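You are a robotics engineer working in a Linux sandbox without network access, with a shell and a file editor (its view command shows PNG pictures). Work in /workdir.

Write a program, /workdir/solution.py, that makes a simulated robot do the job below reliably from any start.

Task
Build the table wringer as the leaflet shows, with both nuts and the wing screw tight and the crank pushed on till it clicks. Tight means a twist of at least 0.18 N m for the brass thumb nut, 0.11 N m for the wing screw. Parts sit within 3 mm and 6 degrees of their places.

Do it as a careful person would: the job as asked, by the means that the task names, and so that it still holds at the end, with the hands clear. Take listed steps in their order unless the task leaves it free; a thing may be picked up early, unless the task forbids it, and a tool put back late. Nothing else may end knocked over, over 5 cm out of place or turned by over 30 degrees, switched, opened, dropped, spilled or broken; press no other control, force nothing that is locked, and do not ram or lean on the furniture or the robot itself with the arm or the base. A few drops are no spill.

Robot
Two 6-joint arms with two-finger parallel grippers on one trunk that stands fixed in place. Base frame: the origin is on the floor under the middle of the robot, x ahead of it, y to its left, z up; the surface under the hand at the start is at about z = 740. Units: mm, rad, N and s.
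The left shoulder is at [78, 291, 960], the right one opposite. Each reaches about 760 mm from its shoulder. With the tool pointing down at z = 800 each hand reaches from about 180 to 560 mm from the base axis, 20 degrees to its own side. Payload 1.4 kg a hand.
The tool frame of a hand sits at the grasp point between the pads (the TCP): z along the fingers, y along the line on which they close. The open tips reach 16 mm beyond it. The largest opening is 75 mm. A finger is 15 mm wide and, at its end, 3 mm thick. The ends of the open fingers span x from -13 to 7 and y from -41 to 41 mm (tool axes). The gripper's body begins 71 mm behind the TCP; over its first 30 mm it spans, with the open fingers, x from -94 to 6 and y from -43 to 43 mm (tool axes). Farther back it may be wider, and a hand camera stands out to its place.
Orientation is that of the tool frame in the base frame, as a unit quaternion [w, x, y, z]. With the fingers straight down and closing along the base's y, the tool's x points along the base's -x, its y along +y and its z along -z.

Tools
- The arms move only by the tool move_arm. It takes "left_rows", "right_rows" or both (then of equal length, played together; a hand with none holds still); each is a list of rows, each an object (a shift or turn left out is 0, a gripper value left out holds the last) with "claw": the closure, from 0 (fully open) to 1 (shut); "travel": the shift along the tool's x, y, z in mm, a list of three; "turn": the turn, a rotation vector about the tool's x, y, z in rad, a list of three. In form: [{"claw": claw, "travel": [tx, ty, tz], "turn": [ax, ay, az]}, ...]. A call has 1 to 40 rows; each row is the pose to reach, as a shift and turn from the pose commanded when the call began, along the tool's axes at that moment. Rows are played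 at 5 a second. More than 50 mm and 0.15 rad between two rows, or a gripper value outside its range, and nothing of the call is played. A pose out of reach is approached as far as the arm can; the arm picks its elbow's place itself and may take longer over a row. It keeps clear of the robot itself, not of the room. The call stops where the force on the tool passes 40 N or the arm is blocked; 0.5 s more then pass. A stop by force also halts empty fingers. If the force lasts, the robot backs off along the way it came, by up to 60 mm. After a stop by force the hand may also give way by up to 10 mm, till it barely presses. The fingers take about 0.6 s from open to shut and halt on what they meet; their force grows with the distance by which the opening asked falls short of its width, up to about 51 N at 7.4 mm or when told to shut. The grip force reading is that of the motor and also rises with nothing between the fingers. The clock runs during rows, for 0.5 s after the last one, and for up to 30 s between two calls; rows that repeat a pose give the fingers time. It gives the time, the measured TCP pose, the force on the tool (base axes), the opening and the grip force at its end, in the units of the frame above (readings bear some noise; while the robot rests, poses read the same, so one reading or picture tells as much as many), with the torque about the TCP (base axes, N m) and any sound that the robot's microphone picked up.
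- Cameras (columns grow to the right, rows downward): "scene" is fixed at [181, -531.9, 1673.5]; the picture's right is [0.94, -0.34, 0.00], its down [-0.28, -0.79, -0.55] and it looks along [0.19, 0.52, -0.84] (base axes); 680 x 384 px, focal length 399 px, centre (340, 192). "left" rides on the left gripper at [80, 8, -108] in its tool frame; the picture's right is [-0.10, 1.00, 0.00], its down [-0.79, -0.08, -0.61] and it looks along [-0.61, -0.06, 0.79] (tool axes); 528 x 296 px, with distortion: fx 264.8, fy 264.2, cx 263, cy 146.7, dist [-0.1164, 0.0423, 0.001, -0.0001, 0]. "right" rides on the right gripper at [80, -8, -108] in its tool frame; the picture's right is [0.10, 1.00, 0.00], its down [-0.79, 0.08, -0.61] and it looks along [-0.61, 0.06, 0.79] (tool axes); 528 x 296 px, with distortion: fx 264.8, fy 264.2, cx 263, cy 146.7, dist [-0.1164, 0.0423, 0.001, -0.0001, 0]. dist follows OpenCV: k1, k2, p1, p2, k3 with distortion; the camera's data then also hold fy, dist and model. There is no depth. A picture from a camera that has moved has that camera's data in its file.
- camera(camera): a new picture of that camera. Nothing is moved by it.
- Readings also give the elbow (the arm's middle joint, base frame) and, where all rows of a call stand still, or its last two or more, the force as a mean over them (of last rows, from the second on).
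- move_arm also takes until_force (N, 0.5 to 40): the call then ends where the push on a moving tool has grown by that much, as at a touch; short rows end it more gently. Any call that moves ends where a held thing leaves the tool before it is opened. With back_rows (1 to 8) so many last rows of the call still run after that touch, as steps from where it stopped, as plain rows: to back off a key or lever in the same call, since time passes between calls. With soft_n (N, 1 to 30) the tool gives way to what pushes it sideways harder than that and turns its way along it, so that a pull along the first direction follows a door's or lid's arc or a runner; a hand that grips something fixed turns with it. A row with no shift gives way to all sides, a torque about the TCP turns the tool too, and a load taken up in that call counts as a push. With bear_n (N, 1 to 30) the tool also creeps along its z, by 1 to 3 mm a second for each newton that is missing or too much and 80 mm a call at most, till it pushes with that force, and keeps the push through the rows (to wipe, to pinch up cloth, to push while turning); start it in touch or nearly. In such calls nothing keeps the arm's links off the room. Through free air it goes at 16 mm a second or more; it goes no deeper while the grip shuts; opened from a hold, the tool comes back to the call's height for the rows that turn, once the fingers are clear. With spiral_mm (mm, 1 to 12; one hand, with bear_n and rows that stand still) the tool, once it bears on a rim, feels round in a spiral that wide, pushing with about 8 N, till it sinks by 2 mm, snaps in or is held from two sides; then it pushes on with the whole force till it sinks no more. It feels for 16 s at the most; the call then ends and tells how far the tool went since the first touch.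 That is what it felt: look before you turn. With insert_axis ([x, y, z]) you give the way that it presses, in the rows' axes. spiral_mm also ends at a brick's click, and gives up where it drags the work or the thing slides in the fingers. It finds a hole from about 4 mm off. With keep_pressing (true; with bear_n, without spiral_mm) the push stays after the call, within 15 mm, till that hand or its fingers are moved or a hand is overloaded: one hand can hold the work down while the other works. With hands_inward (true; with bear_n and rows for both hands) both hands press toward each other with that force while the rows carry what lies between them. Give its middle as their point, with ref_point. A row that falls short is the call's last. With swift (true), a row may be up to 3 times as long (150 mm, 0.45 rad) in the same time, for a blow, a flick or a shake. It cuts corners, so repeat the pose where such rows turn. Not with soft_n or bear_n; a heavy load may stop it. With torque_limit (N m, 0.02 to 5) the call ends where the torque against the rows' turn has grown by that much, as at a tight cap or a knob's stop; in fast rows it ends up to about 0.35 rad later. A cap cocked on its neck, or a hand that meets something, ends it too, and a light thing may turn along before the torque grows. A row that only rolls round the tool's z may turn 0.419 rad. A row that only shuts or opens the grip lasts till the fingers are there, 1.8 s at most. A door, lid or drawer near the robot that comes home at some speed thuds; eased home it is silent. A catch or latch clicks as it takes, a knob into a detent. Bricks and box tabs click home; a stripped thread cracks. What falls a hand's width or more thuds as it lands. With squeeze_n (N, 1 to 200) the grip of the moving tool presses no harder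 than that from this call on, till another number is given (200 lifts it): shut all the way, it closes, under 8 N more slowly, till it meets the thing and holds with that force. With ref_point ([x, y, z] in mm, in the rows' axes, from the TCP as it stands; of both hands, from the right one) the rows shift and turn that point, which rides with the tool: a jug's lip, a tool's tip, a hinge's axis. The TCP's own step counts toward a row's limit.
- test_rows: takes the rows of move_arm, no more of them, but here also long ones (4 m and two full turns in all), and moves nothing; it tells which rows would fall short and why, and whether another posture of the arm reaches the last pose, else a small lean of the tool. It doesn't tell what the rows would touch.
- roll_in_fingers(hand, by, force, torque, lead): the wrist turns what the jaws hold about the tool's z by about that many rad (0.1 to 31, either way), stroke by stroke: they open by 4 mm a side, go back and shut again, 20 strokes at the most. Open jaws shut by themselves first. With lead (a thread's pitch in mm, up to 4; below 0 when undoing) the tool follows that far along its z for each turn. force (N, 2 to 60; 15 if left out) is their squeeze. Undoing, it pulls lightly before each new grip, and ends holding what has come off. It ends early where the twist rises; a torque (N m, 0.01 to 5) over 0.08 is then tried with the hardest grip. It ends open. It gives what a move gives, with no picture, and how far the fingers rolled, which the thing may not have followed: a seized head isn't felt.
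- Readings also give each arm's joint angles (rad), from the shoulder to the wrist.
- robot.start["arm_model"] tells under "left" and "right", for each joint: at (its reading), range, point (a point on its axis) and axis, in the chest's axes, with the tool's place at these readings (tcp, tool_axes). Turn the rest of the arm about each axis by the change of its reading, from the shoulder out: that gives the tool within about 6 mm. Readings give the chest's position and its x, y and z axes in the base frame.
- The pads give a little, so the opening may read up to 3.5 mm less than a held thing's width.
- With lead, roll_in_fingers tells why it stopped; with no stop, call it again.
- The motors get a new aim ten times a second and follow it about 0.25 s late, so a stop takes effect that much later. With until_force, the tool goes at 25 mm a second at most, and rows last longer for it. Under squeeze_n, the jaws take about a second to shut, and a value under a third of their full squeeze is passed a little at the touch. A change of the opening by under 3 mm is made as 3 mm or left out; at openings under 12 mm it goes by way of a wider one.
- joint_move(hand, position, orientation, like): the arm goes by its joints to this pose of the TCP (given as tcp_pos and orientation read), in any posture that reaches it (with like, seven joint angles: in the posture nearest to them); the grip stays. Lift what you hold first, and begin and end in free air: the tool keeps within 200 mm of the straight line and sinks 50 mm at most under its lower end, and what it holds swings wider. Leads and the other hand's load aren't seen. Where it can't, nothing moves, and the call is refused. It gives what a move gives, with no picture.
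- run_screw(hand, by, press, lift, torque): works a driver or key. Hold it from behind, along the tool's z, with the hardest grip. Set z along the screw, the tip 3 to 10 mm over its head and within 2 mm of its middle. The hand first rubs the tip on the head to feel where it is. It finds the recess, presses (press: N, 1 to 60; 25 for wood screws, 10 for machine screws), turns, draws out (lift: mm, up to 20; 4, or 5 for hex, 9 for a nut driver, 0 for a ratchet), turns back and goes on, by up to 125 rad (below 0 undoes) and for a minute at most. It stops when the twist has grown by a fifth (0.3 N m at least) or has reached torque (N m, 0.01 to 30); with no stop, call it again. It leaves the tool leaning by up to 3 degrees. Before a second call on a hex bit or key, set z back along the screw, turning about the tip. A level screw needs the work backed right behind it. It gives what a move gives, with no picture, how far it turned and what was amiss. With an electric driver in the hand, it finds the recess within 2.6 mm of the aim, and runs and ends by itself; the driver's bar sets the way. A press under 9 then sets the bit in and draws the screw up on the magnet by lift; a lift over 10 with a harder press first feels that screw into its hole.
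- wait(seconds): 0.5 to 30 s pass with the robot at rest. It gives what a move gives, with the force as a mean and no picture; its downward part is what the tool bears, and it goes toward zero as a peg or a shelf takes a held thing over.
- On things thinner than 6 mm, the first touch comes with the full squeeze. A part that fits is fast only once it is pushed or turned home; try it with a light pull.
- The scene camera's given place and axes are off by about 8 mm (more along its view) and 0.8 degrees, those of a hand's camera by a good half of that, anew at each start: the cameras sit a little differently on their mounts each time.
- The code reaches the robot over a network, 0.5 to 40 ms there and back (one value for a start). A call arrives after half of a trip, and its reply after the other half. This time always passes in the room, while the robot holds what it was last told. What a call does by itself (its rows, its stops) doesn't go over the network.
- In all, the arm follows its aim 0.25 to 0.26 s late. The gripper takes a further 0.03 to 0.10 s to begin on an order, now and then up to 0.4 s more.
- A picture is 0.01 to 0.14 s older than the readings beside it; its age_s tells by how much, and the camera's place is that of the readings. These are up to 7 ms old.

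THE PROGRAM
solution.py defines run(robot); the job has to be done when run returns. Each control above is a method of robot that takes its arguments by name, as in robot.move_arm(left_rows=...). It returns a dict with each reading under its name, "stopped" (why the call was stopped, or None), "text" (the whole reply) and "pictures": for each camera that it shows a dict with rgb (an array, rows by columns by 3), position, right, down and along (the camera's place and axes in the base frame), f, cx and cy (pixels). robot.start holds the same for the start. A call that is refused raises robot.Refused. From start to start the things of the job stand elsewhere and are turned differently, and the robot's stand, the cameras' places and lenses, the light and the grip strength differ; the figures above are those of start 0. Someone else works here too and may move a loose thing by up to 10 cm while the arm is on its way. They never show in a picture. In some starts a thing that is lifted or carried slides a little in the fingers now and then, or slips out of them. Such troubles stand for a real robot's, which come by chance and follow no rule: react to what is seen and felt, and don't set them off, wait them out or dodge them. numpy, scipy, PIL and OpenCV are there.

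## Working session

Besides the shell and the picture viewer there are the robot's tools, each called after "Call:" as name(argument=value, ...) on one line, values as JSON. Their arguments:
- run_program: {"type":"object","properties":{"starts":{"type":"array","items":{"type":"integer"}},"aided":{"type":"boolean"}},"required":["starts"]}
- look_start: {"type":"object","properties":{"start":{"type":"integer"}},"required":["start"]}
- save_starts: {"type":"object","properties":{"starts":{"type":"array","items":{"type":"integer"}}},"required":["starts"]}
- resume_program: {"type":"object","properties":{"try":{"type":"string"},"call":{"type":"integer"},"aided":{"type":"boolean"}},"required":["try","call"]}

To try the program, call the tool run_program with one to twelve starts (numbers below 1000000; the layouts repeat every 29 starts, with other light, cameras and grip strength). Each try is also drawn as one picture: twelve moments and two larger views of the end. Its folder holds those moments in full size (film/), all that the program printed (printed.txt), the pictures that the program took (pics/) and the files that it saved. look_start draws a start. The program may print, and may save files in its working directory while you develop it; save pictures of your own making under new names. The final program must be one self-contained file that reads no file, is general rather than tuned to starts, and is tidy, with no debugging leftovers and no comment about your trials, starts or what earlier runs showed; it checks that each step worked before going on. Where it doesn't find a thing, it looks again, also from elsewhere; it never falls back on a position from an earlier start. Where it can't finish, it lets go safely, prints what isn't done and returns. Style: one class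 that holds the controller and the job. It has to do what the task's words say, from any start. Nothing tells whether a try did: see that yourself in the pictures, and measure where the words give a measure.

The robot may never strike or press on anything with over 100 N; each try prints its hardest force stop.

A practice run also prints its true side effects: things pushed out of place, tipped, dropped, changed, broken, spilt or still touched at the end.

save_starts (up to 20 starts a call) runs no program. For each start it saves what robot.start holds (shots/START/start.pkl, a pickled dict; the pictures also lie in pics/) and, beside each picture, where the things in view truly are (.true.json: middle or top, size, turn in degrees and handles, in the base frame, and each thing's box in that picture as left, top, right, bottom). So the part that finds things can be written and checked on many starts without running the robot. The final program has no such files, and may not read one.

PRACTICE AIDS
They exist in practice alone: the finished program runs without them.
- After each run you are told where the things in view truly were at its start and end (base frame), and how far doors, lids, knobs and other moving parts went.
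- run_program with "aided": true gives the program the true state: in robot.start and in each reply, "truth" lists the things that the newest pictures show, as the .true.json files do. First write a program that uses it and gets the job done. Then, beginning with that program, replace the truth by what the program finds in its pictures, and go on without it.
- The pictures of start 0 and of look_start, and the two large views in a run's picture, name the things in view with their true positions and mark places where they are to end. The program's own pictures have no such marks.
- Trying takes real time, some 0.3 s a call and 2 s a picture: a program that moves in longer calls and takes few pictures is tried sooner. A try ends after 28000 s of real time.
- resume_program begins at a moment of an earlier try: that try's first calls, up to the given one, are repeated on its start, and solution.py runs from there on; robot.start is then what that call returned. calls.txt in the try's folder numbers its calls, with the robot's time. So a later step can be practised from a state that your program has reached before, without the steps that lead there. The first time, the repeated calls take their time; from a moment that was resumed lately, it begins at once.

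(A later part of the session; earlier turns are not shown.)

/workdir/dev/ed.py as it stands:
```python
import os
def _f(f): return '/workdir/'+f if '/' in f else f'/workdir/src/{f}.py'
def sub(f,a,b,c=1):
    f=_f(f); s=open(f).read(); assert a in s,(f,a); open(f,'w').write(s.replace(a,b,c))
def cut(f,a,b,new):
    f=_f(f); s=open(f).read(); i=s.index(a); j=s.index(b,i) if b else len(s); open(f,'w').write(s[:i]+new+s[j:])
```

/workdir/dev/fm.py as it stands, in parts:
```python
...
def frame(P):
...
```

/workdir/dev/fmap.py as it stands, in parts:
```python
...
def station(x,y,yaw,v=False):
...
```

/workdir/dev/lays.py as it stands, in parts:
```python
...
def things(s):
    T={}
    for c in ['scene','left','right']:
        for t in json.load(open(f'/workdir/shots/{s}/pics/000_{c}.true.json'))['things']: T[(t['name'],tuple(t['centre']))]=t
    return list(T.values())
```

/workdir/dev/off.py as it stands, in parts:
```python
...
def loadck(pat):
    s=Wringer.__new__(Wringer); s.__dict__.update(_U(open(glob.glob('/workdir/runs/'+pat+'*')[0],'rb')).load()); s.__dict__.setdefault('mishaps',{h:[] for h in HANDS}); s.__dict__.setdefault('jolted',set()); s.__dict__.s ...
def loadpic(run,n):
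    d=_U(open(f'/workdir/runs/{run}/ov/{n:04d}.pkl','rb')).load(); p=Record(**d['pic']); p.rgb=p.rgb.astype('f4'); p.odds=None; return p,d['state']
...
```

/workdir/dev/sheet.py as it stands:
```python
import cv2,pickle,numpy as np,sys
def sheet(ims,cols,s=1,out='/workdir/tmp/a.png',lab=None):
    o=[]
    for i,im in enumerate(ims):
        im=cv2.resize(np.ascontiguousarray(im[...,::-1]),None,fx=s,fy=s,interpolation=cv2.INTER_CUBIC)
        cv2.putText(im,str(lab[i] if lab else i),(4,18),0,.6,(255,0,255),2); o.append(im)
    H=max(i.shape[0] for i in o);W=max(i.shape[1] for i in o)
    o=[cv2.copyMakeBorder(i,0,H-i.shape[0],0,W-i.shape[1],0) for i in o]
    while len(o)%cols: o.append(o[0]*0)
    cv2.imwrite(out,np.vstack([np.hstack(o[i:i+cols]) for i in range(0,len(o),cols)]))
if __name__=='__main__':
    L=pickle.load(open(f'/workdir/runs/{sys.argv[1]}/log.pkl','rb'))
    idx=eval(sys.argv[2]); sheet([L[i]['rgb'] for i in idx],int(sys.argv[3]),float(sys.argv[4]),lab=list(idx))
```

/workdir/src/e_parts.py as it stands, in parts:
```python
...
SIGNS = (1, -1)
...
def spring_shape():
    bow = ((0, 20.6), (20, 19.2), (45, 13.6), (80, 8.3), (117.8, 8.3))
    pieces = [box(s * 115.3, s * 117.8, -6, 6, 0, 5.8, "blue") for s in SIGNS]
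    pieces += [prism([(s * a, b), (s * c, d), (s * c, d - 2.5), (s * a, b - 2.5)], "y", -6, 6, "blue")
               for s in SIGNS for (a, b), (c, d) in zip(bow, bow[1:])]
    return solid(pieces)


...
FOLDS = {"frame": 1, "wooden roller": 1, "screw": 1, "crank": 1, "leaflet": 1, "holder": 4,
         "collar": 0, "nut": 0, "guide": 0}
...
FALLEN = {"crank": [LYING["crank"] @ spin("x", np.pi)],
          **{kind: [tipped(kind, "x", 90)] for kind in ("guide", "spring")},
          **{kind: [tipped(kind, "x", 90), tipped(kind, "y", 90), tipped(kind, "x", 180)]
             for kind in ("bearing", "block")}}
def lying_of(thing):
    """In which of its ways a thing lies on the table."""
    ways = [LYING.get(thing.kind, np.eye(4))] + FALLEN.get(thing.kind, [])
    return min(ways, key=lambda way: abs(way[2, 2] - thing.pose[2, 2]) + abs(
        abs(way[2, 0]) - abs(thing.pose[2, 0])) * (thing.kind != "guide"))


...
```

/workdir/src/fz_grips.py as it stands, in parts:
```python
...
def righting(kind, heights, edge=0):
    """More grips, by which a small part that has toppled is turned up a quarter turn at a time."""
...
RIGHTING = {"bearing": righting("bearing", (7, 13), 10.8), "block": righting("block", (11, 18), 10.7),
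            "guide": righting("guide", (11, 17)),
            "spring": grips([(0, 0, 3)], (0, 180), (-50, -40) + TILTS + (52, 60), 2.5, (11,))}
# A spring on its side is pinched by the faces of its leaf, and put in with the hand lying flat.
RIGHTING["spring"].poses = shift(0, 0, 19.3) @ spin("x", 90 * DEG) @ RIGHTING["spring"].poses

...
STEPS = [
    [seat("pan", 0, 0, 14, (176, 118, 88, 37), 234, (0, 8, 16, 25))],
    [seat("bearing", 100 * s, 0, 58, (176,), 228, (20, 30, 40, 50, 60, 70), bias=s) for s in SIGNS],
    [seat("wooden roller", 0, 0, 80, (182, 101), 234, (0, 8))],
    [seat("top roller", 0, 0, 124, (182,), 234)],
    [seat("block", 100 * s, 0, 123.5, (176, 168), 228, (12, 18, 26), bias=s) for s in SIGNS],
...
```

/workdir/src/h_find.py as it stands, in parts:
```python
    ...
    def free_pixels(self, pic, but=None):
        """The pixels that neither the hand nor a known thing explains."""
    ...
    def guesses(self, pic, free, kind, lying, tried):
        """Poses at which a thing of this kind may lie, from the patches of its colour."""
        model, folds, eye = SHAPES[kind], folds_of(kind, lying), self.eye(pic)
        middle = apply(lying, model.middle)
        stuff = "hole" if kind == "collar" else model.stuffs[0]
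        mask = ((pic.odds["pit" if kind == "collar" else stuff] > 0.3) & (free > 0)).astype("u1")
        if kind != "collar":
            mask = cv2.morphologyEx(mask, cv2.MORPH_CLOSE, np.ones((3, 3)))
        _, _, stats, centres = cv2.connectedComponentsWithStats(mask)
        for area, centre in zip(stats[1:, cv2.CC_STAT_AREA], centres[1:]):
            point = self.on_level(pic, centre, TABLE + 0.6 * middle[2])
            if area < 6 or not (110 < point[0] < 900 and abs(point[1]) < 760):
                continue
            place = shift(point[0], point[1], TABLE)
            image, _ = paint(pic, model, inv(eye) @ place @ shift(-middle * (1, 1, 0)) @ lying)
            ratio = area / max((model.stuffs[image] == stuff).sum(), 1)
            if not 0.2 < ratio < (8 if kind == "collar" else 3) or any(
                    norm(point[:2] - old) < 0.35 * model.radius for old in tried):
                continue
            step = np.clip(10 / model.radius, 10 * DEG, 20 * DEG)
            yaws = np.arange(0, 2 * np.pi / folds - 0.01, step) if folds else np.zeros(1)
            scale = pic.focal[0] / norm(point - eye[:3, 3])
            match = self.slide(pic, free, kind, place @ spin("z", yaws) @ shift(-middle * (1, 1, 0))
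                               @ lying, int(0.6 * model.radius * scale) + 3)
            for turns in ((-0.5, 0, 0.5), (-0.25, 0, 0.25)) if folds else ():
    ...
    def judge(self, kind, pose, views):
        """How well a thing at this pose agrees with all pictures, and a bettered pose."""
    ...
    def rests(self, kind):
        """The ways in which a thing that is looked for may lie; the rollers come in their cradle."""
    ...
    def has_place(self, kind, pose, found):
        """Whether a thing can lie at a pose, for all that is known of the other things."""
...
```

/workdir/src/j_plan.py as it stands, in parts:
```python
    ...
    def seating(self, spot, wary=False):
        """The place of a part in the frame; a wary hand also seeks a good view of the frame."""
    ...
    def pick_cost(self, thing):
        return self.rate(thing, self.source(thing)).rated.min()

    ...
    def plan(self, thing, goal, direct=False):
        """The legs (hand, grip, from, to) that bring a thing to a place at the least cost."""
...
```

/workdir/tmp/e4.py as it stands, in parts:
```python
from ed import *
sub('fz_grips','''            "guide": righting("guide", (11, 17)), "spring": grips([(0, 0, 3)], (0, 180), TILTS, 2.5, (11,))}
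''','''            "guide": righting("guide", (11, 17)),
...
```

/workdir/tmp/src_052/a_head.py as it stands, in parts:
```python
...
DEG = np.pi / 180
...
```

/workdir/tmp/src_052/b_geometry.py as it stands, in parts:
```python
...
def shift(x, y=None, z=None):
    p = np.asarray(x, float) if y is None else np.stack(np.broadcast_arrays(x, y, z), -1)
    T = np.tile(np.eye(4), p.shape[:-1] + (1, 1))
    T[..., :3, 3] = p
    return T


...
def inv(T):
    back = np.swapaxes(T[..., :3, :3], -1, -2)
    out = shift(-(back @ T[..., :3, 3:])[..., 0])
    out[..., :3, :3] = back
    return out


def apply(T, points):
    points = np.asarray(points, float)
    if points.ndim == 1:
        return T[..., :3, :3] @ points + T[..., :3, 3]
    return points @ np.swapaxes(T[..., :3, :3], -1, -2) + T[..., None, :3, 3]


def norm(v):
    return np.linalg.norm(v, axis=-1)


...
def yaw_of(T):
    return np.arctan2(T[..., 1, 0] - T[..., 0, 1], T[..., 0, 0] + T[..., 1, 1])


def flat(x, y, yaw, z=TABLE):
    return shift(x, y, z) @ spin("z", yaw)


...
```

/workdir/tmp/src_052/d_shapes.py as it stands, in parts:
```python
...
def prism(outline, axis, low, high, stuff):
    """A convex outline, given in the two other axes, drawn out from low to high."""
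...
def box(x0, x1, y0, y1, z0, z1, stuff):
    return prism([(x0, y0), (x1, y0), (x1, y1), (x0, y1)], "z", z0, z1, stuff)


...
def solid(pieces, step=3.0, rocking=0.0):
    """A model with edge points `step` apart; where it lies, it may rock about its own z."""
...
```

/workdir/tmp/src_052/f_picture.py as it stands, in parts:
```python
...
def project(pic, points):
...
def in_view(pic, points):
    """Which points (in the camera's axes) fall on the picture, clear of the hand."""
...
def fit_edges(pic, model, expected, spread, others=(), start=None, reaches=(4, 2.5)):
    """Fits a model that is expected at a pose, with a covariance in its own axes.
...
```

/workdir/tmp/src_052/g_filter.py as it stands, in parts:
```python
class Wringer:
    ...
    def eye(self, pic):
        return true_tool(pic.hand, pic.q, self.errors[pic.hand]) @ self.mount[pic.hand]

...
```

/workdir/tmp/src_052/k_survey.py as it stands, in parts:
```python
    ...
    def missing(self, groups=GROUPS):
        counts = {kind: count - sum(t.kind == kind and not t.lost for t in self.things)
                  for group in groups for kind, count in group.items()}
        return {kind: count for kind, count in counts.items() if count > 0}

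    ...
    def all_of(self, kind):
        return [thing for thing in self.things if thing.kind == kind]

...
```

View /workdir/tmp/a.png

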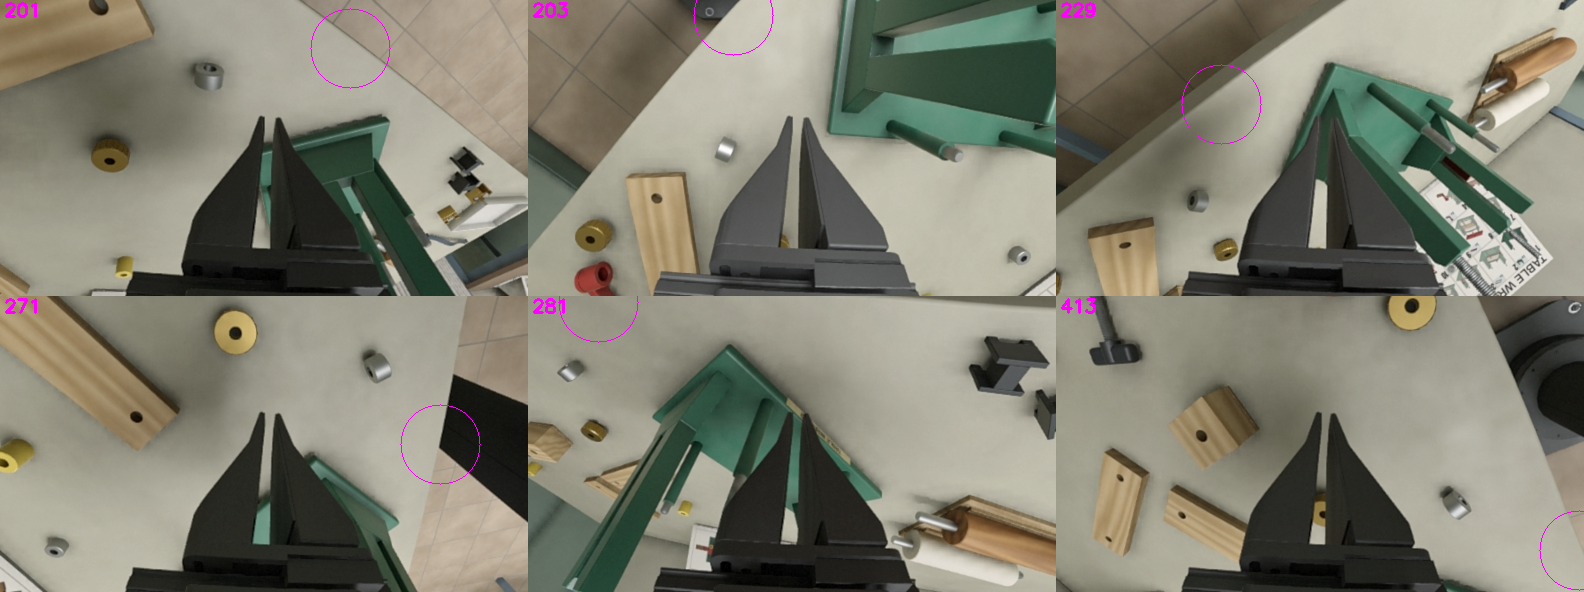

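```bash
cd /workdir; sed -n '60,290p' src/f_picture.py
```

```text
def visible_edges(pic, model, T, others=()):
    """The edge points that should show, and the normals of the edges in the picture."""
    eye = inv(T)[:3, 3]
    X, D = edge_points(model, eye)
    keep = in_view(pic, apply(T, X))
    X, D = X[keep], D[keep]
    sight, depth = X - eye, apply(T, X)[:, 2]
    length, across = norm(sight), np.cross(D, sight)
    aside = unit(across) * (0.45 * depth / pic.focal[0])[:, None]
    rays = np.r_[sight + aside, sight - aside, sight]
    hit, stuff, normal = cast(model, eye, rays)
    own = np.isfinite(hit)
    for other, T2 in others:
        A = inv(T2) @ T
        hit2, stuff2, _ = cast(other, apply(A, eye), rays @ A[:3, :3].T)
        nearer = hit2 < hit
        hit[nearer], own[nearer] = hit2[nearer], False
        stuff = np.where(nearer, stuff2, stuff)
    behind = (np.minimum(hit, 50).reshape(3, -1) - 1) * length
    own, stuff, normal = own.reshape(3, -1), stuff.reshape(3, -1), normal.reshape(3, -1, 3)
    slack = 1.5 + depth / 200
    keep = ((behind[2] > -0.6) & (norm(across) > 0.25 * length) & (behind[:2].min(0) > -2 * slack)
            & (own[:2] & (behind[:2] < 3 * slack)).any(0)
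            & ((stuff[0] != stuff[1]) | ((normal[0] * normal[1]).sum(1) < 0.85)
               | (abs(behind[0] - behind[1]) > 6 * slack)))
    X, D = X[keep], D[keep]
    pixels = project(pic, apply(T, X))
    tangent = project(pic, apply(T, X + 0.1 * D)) - pixels
    normals = unit(tangent[:, ::-1] * (1, -1))
    normals *= np.sign(((project(pic, apply(T, X + aside[keep])) - pixels) * normals).sum(1))[:, None]
    light = (stuff[:2, keep] == "rim") * 1 - (stuff[:2, keep] == "hole")
    sharp = (stuff[0] != stuff[1])[keep] & ((stuff[:2, keep] != "wall").all(0) | light.any(0))
    plain = 1 + 2 * sharp - 0.7 * (stuff[:2, keep] == "black").all(0)
    return Record(points=X, pixels=pixels, normals=normals, plain=plain, rise=light[0] - light[1],
                  weights=np.minimum(norm(tangent) * model.step * 10 / 3, 1))


def colour_steps(pic, edges, reach):
    """Offsets along the normals, and sizes, of the three strongest steps in colour."""
    s = np.arange(-reach - 2, reach + 2.01, 0.5)
    line = edges.pixels[:, None] + edges.normals[:, None] * s[:, None]
    tangent = edges.normals[:, None, ::-1] * (1, -1)
    colours = sum(sample(pic.rgb, line + tangent * k) for k in (-1, 0, 1)) / 3
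    change = colours[:, 3:] - colours[:, :-3]
    step = norm(change) * (change.sum(-1) * edges.rise[:, None] >= 0)
    step[:, 1:-1] = (step[:, 2:] + 2 * step[:, 1:-1] + step[:, :-2]) / 4
    before, here, after = step[:, :-2], step[:, 1:-1], step[:, 2:]
    size = np.where((here > before) & (here >= after) & (here > 7), here, 0)
    offset = s[4:-1] - 0.75 + 0.25 * (after - before) / np.maximum(2 * here - before - after, 1e-6)
    best = np.argsort(-size, 1)[:, :3]
    return np.take_along_axis(offset, best, 1), np.take_along_axis(size, best, 1)


def edge_jacobian(pic, T, edges):
    """How the edge points move along their normals with a twist in the model's axes."""
    Y = apply(T, edges.points)
    moved = project(pic, Y + 0.05 * T[:3, :3].T[:, None]) - project(pic, Y)
    slope = (moved * edges.normals).sum(-1).T / 0.05
    return np.c_[slope, np.cross(edges.points, slope)]


def fit_edges(pic, model, expected, spread, others=(), start=None, reaches=(4, 2.5)):
    """Fits a model that is expected at a pose, with a covariance in its own axes.

    Gives the pose, the share of the edges that were found, and the picture's information."""
    T, prior = expected if start is None else start, np.linalg.inv(spread)
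    for reach in reaches:
        edges = visible_edges(pic, model, T, others)
        if len(edges.points) < 8:
            return Record(T=T, share=0.0, count=0, info=np.zeros((6, 6)), edges=edges)
        offsets, sizes = colour_steps(pic, edges, reach)
        merit = np.minimum(sizes / 30, 1) * np.sqrt(sizes / np.maximum(sizes[:, :1], 1e-6))
        for width in np.geomspace(0.8 * reach, max(0.25 * reach, 0.6), 5):
            moved = ((project(pic, apply(T, edges.points)) - edges.pixels) * edges.normals).sum(1)
            misses = offsets - moved[:, None]
            weights = merit / (1 + (misses / width) ** 2) ** 2
            best = np.arange(len(moved)), weights.argmax(1)
            miss, weight = misses[best], weights[best] * edges.weights * 0.5 / width ** 2
            J = edge_jacobian(pic, T, edges)
            info = J.T @ (J * weight[:, None])
            pull = J.T @ (weight * miss) - prior @ untwist(inv(expected) @ T)
            T = T @ twist(np.linalg.solve(info + prior, pull))
    edges.found, edges.miss, edges.weight = (abs(miss) < 1.0) & (weight > 0), miss, weight
    share = np.average(edges.found, weights=edges.weights * edges.plain)
    return Record(T=T, share=share, count=edges.weights.sum(), info=info, edges=edges)


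def seek(pic, model, T, motions, spread, others=()):
    """The best fit of a model that may have made any of some motions, in its own axes."""
    edges = visible_edges(pic, model, T, others)
    if len(edges.points) < 8:
        return fit_edges(pic, model, T, spread, others)
    points = apply(T @ motions, edges.points)
    pixels, aside, fits = project(pic, points), 1.5 * edges.normals, []
    step = norm(sample(pic.rgb, pixels + aside) - sample(pic.rgb, pixels - aside))
    score = (np.minimum(step, 40) * in_view(pic, points)) @ edges.weights
    for _ in range(3):
        best = score.argmax()
        fits.append(fit_edges(pic, model, T @ motions[best], spread, others))
        score[norm(pixels - pixels[best]).mean(1) < 4] = 0
    return max(fits, key=lambda fit: fit.share * min(fit.count / edges.weights.sum() + 0.3, 1))


# The edges of a finger that its own camera sees: both ends (x, y beyond the pad, z), the number
# of points, and on which side the finger lies.
FINGER_EDGES = (((6.55, 2.7, 15.7), (6.56, 7.5, -11.5), 8, 1),
                ((6.56, 7.5, -11.5), (6.76, 23.1, -49.3), 14, 1),
                ((6.3, 0.1, 15.7), (-4.4, 0.1, 15.6), 4, -1),
                ((-4.4, 0.1, 15.6), (-17.0, 0.1, 1.7), 8, -1),
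                ((-17.0, 0.1, 1.7), (-40.4, 1.7, -24.3), 10, -1))


def finger_edges(pic, mounts, width):
    """The pixels of the fingers' outlines for a stack of mounts, and the outward normals."""
    points, steps = [], []
    for side, (a, b, count, sense) in product((1, -1), FINGER_EDGES):
        a, b = (np.multiply(end, (1, side, 1)) + (0, side * width / 2, 0) for end in (a, b))
        points.append(a + np.outer((np.arange(count) + 0.5) / count, b - a))
        steps.append(np.tile(0.1 * unit(b - a) * side * sense, (count, 1)))
    points, steps = np.concatenate(points), np.concatenate(steps)
    pixels = project(pic, apply(inv(mounts), points))
    tangent = project(pic, apply(inv(mounts[0]), points + steps)) - pixels[0]
    return pixels, unit(tangent[:, ::-1] * (1, -1))


def fit_mount(hand, shots):
    """The camera's pose in the tool's axes, from (picture, opening) pairs that show the fingers."""
    usual = twist(CAMERA_MOUNT[hand])
    greys = [pic.rgb.mean(2) for pic, _ in shots]

    def mounts(v):
        return shift(v[..., :3]) @ usual @ twist(v * (0, 0, 0, 1, 1, 1))

    x, widths = np.zeros(6), [width for _, width in shots]
    for cell, count in ((2.0, 7), (0.7, 3)):
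        trial = x + np.stack(grid(*[np.arange(-count, count + 1) * cell] * 3, 0, 0, 0), 1)
        score = 0
        for (pic, _), grey, width in zip(shots, greys, widths):
            pixels, normals = finger_edges(pic, mounts(trial), width)
            step = sample(grey, pixels + 1.5 * cell * normals) - sample(
                grey, pixels - 1.5 * cell * normals)
            score = score + np.clip(step, -40, 40).sum(1)
        x = trial[score.argmax()]
    prior = np.diag([0.05] * 3 + [(0.3 * DEG) ** -2] * 3)
    nudge = np.array([0.01] * 3 + [1e-4] * 3)
    for reach in (4, 4, 3, 3, 2, 2, 2):
        info, pull, found = prior.copy(), -prior @ x, []
        s = np.arange(-reach - 1.5, reach + 1.51, 0.25)
        for (pic, _), grey, width in zip(shots, greys, widths):
            pixels, normals = finger_edges(pic, mounts(x + np.r_[[0 * x], np.diag(nudge)]), width)
            profile = sample(grey, pixels[0][:, None] + normals[:, None] * s[:, None])
            rise, at = profile[:, 6:] - profile[:, :-6], s[3:-3]
            peak = rise.max(1)
            top = np.maximum(rise - peak[:, None] / 2, 0) * (abs(at - at[rise.argmax(1), None]) < 1.6)
            miss = (top * at).sum(1) / np.maximum(top.sum(1), 1e-6)
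            weight = 2 * np.clip((peak - 10) / 20, 0, 1) / (1 + (4 * miss / reach) ** 2)
            J = ((pixels[1:] - pixels[0]) * normals).sum(-1).T / nudge
            info, pull = info + J.T @ (J * weight[:, None]), pull + J.T @ (weight * miss)
            found.append(np.mean(weight > 0.5))
        x = x + np.linalg.solve(info, pull)
    return mounts(x), np.mean(found)


# Colours against the table's: log of red over green, log of blue over green, log of brightness.
COLOURS = {
    "green": ((-0.38, -0.16, -1.4), (-0.54, -0.12, -0.75), (-0.3, -0.04, -0.4)),
    "red": ((0.8, -0.06, -1.2), (0.8, 0.02, -0.5), (0.4, 0.06, -0.05)),
    "blue": ((-0.2, 0.25, -1.1), (-0.18, 0.3, -0.45), (-0.1, 0.22, 0.05)),
    "black": ((0, 0.02, -2.1), (-0.02, 0.03, -1.5), (-0.05, 0.11, -1.0)),
    "brass": ((0.24, -0.6, -1.3), (0.24, -0.7, -0.85), (0.18, -0.52, -0.5), (0.13, -0.33, 0)),
    "yellow": ((0.14, -0.85, -0.87), (0.11, -0.69, -0.34), (0.08, -0.45, -0.05)),
    "wood": ((0.19, -0.32, -0.85), (0.17, -0.25, -0.33), (0.12, -0.16, 0)),
    "beech": ((0.35, -0.37, -1.05), (0.3, -0.3, -0.45), (0.22, -0.16, -0.1)),
    "steel": ((-0.02, 0.02, -0.85), (-0.03, 0.06, -0.35), (-0.02, 0.11, 0.1)),
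    "hole": ((0.1, -0.05, -2.2), (0.2, -0.35, -1.5), (0, 0, -1.3)),
    "white": ((0, 0.07, 0.42), (0.01, 0.03, 0.25), (0, 0.1, 0.14)),
    "paper": ((0, 0.08, 0.35), (0, 0.06, 0.1)),
}


def colour_odds(pic, ground):
    """For each stuff, a map of how much likelier it is than the table.

    `ground` marks the pixels that should mostly show the table."""
    logs = np.log(cv2.GaussianBlur(pic.rgb, (0, 0), 0.7) + 8)
    tone = np.stack([logs[..., 0] - logs[..., 1], logs[..., 2] - logs[..., 1], logs.mean(2)], -1)
    rows, columns = np.mgrid[:pic.size[1], :pic.size[0]]
    u, v = (columns - pic.centre[0]) / 264, (rows - pic.centre[1]) / 264
    terms = np.stack([1 + 0 * u, u, v, u * u + v * v], -1).astype("f4")
    pick = (ground if ground.sum() > 2000 else ~pic.hidden) & (rows % 3 == 0) & (columns % 3 == 0)
    tones, rows = tone[pick], terms[pick]
    slack = np.array([0.025, 0.03, 0.15])
    seeds = tones[::max(len(tones) // 80, 1)]
    alike = norm((tones - seeds[:, None]) / slack) < 1.2
    table = np.r_[[seeds[alike.sum(1).argmax()]], np.zeros((3, 3))]
    for _ in range(4):
        good = norm((tones - rows @ table) / slack) < 1.5
        A = rows[good]
        table = np.linalg.solve(A.T @ A + np.diag([1e-6, 10, 10, 10]), A.T @ tones[good])
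    tone -= terms @ table.astype("f4")

    def likeness(mean, spread):
        return np.exp(-0.5 * (((tone - np.float32(mean)) / np.float32(spread)) ** 2).sum(-1))

    likes = {stuff: np.max([likeness(c, (0.05 + 0.2 * abs(c[0]), 0.06 + 0.18 * abs(c[1]),
                                         0.3 if c[2] < 0.05 else 0.17)) for c in colours], 0)
             for stuff, colours in COLOURS.items()}
    bare = np.maximum(3 * likeness((0, 0, 0), (0.035, 0.04, 0.1)),
                      0.7 * likeness((0, -0.03, -0.3), (0.04, 0.05, 0.2)))
    rest = np.log(bare + 0.02 + 0.12 * np.max(list(likes.values()), 0))
    odds = {stuff: np.clip(np.log(like + 0.02) - rest, -2, 2) for stuff, like in likes.items()}
    pits = cv2.morphologyEx(tone[..., 2], cv2.MORPH_BLACKHAT,
                            cv2.getStructuringElement(cv2.MORPH_ELLIPSE, (13, 13)))
    return {**odds, "pit": np.maximum(odds["hole"], pits - 0.1)}


def paint(pic, model, T, border=0):
    """A small image of the model's piece numbers (-1 for none), and its place in the picture."""
    order = np.argsort(-norm(apply(T, model.middles)))
    hulls = {}
    for k in order:
        corners = model.pieces[k].corners
        if model.radii[k] > 120:
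            corners = np.concatenate([corners + (c - corners) * f for c in corners
                                      for f in (0, 0.25, 0.5)])
        points = apply(T, corners)
        points = points[points[:, 2] > 15]
        if len(points) > 2:
            hulls[k] = np.clip(project(pic, points), -150, pic.size + 150)
```

```bash
cd /workdir; export OMP_NUM_THREADS=1; cp -r src tmp/src_053; cat > /tmp/e.py <<'E'
from ed import *
sub('e_parts','for kind in ("guide", "spring")}','for kind in ("collar", "guide", "spring")}')
sub('e_parts','(thing.kind != "guide"))','(FOLDS.get(thing.kind) != 0))')
sub('fz_grips','''            "guide": righting("guide", (11, 17)),''','''            "collar": righting("collar", (7, 9)), "guide": righting("guide", (11, 17)),''')
sub('h_find','''        stuff = "hole" if kind == "collar" else model.stuffs[0]
        mask = ((pic.odds["pit" if kind == "collar" else stuff] > 0.3) & (free > 0)).astype("u1")
        if kind != "collar":
''','''        pitted = kind == "collar" and lying[2, 2] > 0.7
        stuff = "hole" if pitted else model.stuffs[0]
        odds = np.maximum(pic.odds["pit"], pic.odds[stuff]) if kind == "collar" else pic.odds[stuff]
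        mask = ((odds > 0.3) & (free > 0)).astype("u1")
        if not pitted:
''')
sub('h_find','''(8 if kind == "collar" else 3)''','''(8 if pitted else 3)''')
E
PYTHONPATH=dev python3 /tmp/e.py; cat > /tmp/t1.py <<'E'
exec(open('/workdir/dev/off.py').read())
run='053_start302'
s=loadck(run+'/ck0702'); print(s.missing())
ims=[]
for n in (201,203,229,271,281,413):
    p,st=loadpic(run,n); s.things=st['things']; s.errors=st['errors']; s.cov=st['cov']; s.frame=s.things[0]
    t=time.time(); free=s.free_pixels(p); out=[]
    for lying in s.rests('collar'):
        for pose in s.guesses(p,free,'collar',lying,[]):
            m,q=s.judge('collar',pose,[(p,free)]); out.append((round(m,2),round(q[2,2],1),q[:2,3].round(),round(yaw_of(q)/DEG),s.has_place('collar',q,[])))
    print(n,[t_.lost for t_ in s.all_of('collar')],sorted(out,key=lambda o:-o[0])[:4],round(time.time()-t,1))
E
python3 /tmp/t1.py &
cat > /tmp/t2.py <<'E'
exec(open('/workdir/dev/off.py').read())
run='053_start313'
s=loadck(run+'/ck00')
def shape(th,bow,w=6):
    pieces = [box(q * (117.8-th), q * 117.8, -w, w, 0, bow[-1][1]-th, "blue") for q in SIGNS]
    pieces += [prism([(q * a, b), (q * c, d), (q * c, d - th), (q * a, b - th)], "y", -w, w, "blue") for q in SIGNS for (a, b), (c, d) in zip(bow, bow[1:])]
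    return solid(pieces)
bow=((0, 20.6), (20, 19.2), (45, 13.6), (80, 8.3), (117.8, 8.3))
ns=[int(f[-8:-4]) for f in sorted(glob.glob(f'runs/{run}/ov/*.pkl'))]; ns=[n for n in ns if 445<n<500][:9]; print(ns)
D=[]
for n in ns:
    p,st=loadpic(run,n); s.things=st['things']; s.errors=st['errors']; s.cov=st['cov']; t=s.all_of('spring')[0]
    T=inv(st['mount'][p.hand])@t.held if t.hand==p.hand else inv(s.eye(p))@t.pose
    D.append((p,T,t.hand))
print([d[2] for d in D])
for th,w in ((2.5,6),(3,6),(3.5,6),(4,6),(4.5,6),(3.5,7),(2.5,7)):
    M=shape(th,bow,w); r=[]
    for p,T,h in D:
        f=fit_edges(p,M,T,np.diag([9,9,9,.02,.003,.003]),reaches=(5,3,2.5)); r.append(f.share)
    print(th,w,np.array(r),np.mean(r).round(3))
E
python3 /tmp/t2.py; wait
```

```text
[447, 454, 456, 458, 463, 465, 468, 472, 475]
[None, 'right', 'right', 'right', None, None, None, None, None]
2.5 6 [0.62 0.5  0.57 0.58 0.57 0.64 0.85 0.53 0.92] 0.642
3 6 [0.77 0.64 0.64 0.62 0.61 0.75 0.9  0.67 0.95] 0.729
3.5 6 [0.83 0.82 0.82 0.84 0.7  0.82 0.96 0.72 0.94] 0.83
4 6 [0.86 0.95 0.95 0.93 0.7  0.81 0.95 0.65 0.93] 0.858
4.5 6 [0.85 0.98 0.98 0.98 0.58 0.72 0.92 0.66 0.91] 0.842
3.5 7 [0.79 0.83 0.89 0.93 0.54 0.79 0.95 0.8  0.71] 0.802
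2.5 7 [0.67 0.59 0.57 0.64 0.59 0.59 0.82 0.6  0.89] 0.663
{'collar': 1}
201 [True, False] [(np.float64(0.91), np.float64(0.0), array([ 371., -280.]), 120, True), (np.float64(0.76), np.float64(1.0), array([ 377., -277.]), 0, True), (np.float64(0.73), np.float64(1.0), array([ 377., -277.]), 0, True), (np.float64(0.63), np.float64(1.0), array([ 458., -327.]), 0, True)] 0.7
203 [True, False] [(np.float64(1.27), np.float64(0.0), array([ 381., -271.]), -73, True), (np.float64(0.57), np.float64(1.0), array([ 376., -273.]), 0, True), (np.float64(0.56), np.float64(1.0), array([ 376., -274.]), 0, True)] 0.4
229 [True, False] [(np.float64(1.29), np.float64(0.0), array([ 384., -272.]), -75, True), (np.float64(0.64), np.float64(1.0), array([ 377., -274.]), 0, True), (np.float64(0.22), np.float64(0.0), array([ 311., -247.]), 130, True), (0, np.float64(1.0), array([288., -88.]), 0, False)] 0.4
271 [True, False] [(np.float64(1.17), np.float64(0.0), array([ 381., -270.]), -65, True), (np.float64(0.73), np.float64(1.0), array([ 377., -276.]), 0, True), (np.float64(0.71), np.float64(1.0), array([ 377., -276.]), 0, True), (np.float64(0.69), np.float64(1.0), array([ 377., -276.]), 0, True)] 0.4
281 [True, False] [(np.float64(0.91), np.float64(0.0), array([ 382., -265.]), -56, True), (np.float64(0.59), np.float64(1.0), array([ 379., -273.]), 0, True), (np.float64(0.5), np.float64(1.0), array([ 378., -276.]), 0, True), (0, np.float64(1.0), array([358., 139.]), 0, False)] 0.5
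413 [True, False] [(np.float64(1.14), np.float64(0.0), array([ 372., -276.]), 106, True), (np.float64(0.69), np.float64(1.0), array([ 379., -276.]), 0, True), (np.float64(0.63), np.float64(1.0), array([ 379., -277.]), 0, True)] 0.4
```

```bash
cd /workdir; export OMP_NUM_THREADS=1; cat > /tmp/e.py <<'E'
from ed import *
sub('e_parts','box(s * 115.3, s * 117.8, -6, 6, 0, 5.8, "blue")','box(s * 113.8, s * 117.8, -6, 6, 0, 4.3, "blue")')
sub('e_parts','(s * c, d - 2.5), (s * a, b - 2.5)]','(s * c, d - 4), (s * a, b - 4)]')
sub('fz_grips','(52, 60), 2.5, (11,))}','(52, 60), 4, (11,))}')
sub('fz_grips','shift(0, 0, 19.3)','shift(0, 0, 18.6)')
E
PYTHONPATH=dev python3 /tmp/e.py; cat > /tmp/t1.py <<'E'
exec(open('/workdir/dev/off.py').read())
run='053_start302'
s=loadck(run+'/ck0702'); t=[t for t in s.all_of('collar') if t.lost][0]; t.lost=False
s.frame.pose=s.station.copy()
spot=STEPS[7][0]
for x,y,yaw in ((381,-271,-73),(381,-271,20),(500,330,60),(560,-250,0),(330,300,130)):
    t.pose=flat(x,y,yaw*DEG)@FALLEN['collar'][0]; t0=time.time()
    try:
        legs=s.plan(t,s.seating(spot,wary=True)); print(x,y,yaw,round(s.pick_cost(t),1),[(l.hand,l.start.pose[:3,3].round(),l.start.pose[2,2].round(1),l.end.pose[:3,3].round(),l.end.pose[2,2].round(1)) for l in legs],round(time.time()-t0,1))
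    except Exception as e: print(x,y,yaw,s.pick_cost(t),repr(e))
E
python3 /tmp/t1.py &
cat > /tmp/t2.py <<'E'
exec(open('/workdir/dev/off.py').read())
C=[]
for run in ('053_start313','053_start312','053_start307','053_start336'):
    s=loadck(run+'/ck00')
    for f in sorted(glob.glob(f'runs/{run}/ov/*.pkl'))[::1]:
        n=int(f[-8:-4])
        if n<250: continue
        p,st=loadpic(run,n); s.things=st['things']; s.errors=st['errors']; eye=s.eye(p)
        for t in s.all_of('nut'):
            if t.hand: continue
            d=eye[:3,3]-t.pose[:3,3]
            if in_view(p,apply(inv(eye)@t.pose,t.model.corners)).all(): C.append((d[2]/norm(d)+norm(d)/900,p,inv(eye)@t.pose))
C.sort(key=lambda c:c[0]); ims=[]
for c,p,T in C[:10]:
    u=project(p,apply(T,t.model.middle if 0 else (0,0,8))); r=24*p.focal[0]/norm(T[:3,3])
    im=cv2.getRectSubPix((255*(p.rgb/255)**.7).astype('u1'),(int(2*r),int(2*r)),tuple(map(float,u))); ims.append(cv2.resize(im,(288,288),interpolation=cv2.INTER_CUBIC))
cv2.imwrite('tmp/a.png',np.vstack([np.hstack(ims[:5]),np.hstack(ims[5:])])[...,::-1]); print([round(c[0],2) for c in C[:10]])
E
python3 /tmp/t2.py; wait; for f in runs/0{39,40,41,43,45,50,52}_start*/log.txt; do grep -B12 "left the tool" $f | grep -E "load [0-9]+|left the tool" | grep -B1 "left the tool" | grep load | awk '{print $5}' ; done | sort | uniq -c
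```

```text
[np.float64(0.5), np.float64(0.58), np.float64(0.65), np.float64(0.66), np.float64(0.67), np.float64(0.68), np.float64(0.71), np.float64(0.72), np.float64(0.73), np.float64(0.74)]
      4 beam
      4 bearing
      1 block
      7 board
      1 collar
      5 pan
      9 spring
Traceback (most recent call last):
  File "/tmp/t1.py", line 4, in <module>
    s.frame.pose=s.station.copy()
                 ^^^^^^^^^^^^^^
AttributeError: 'NoneType' object has no attribute 'copy'
grep: runs/039_start*/log.txt: No such file or directory
```

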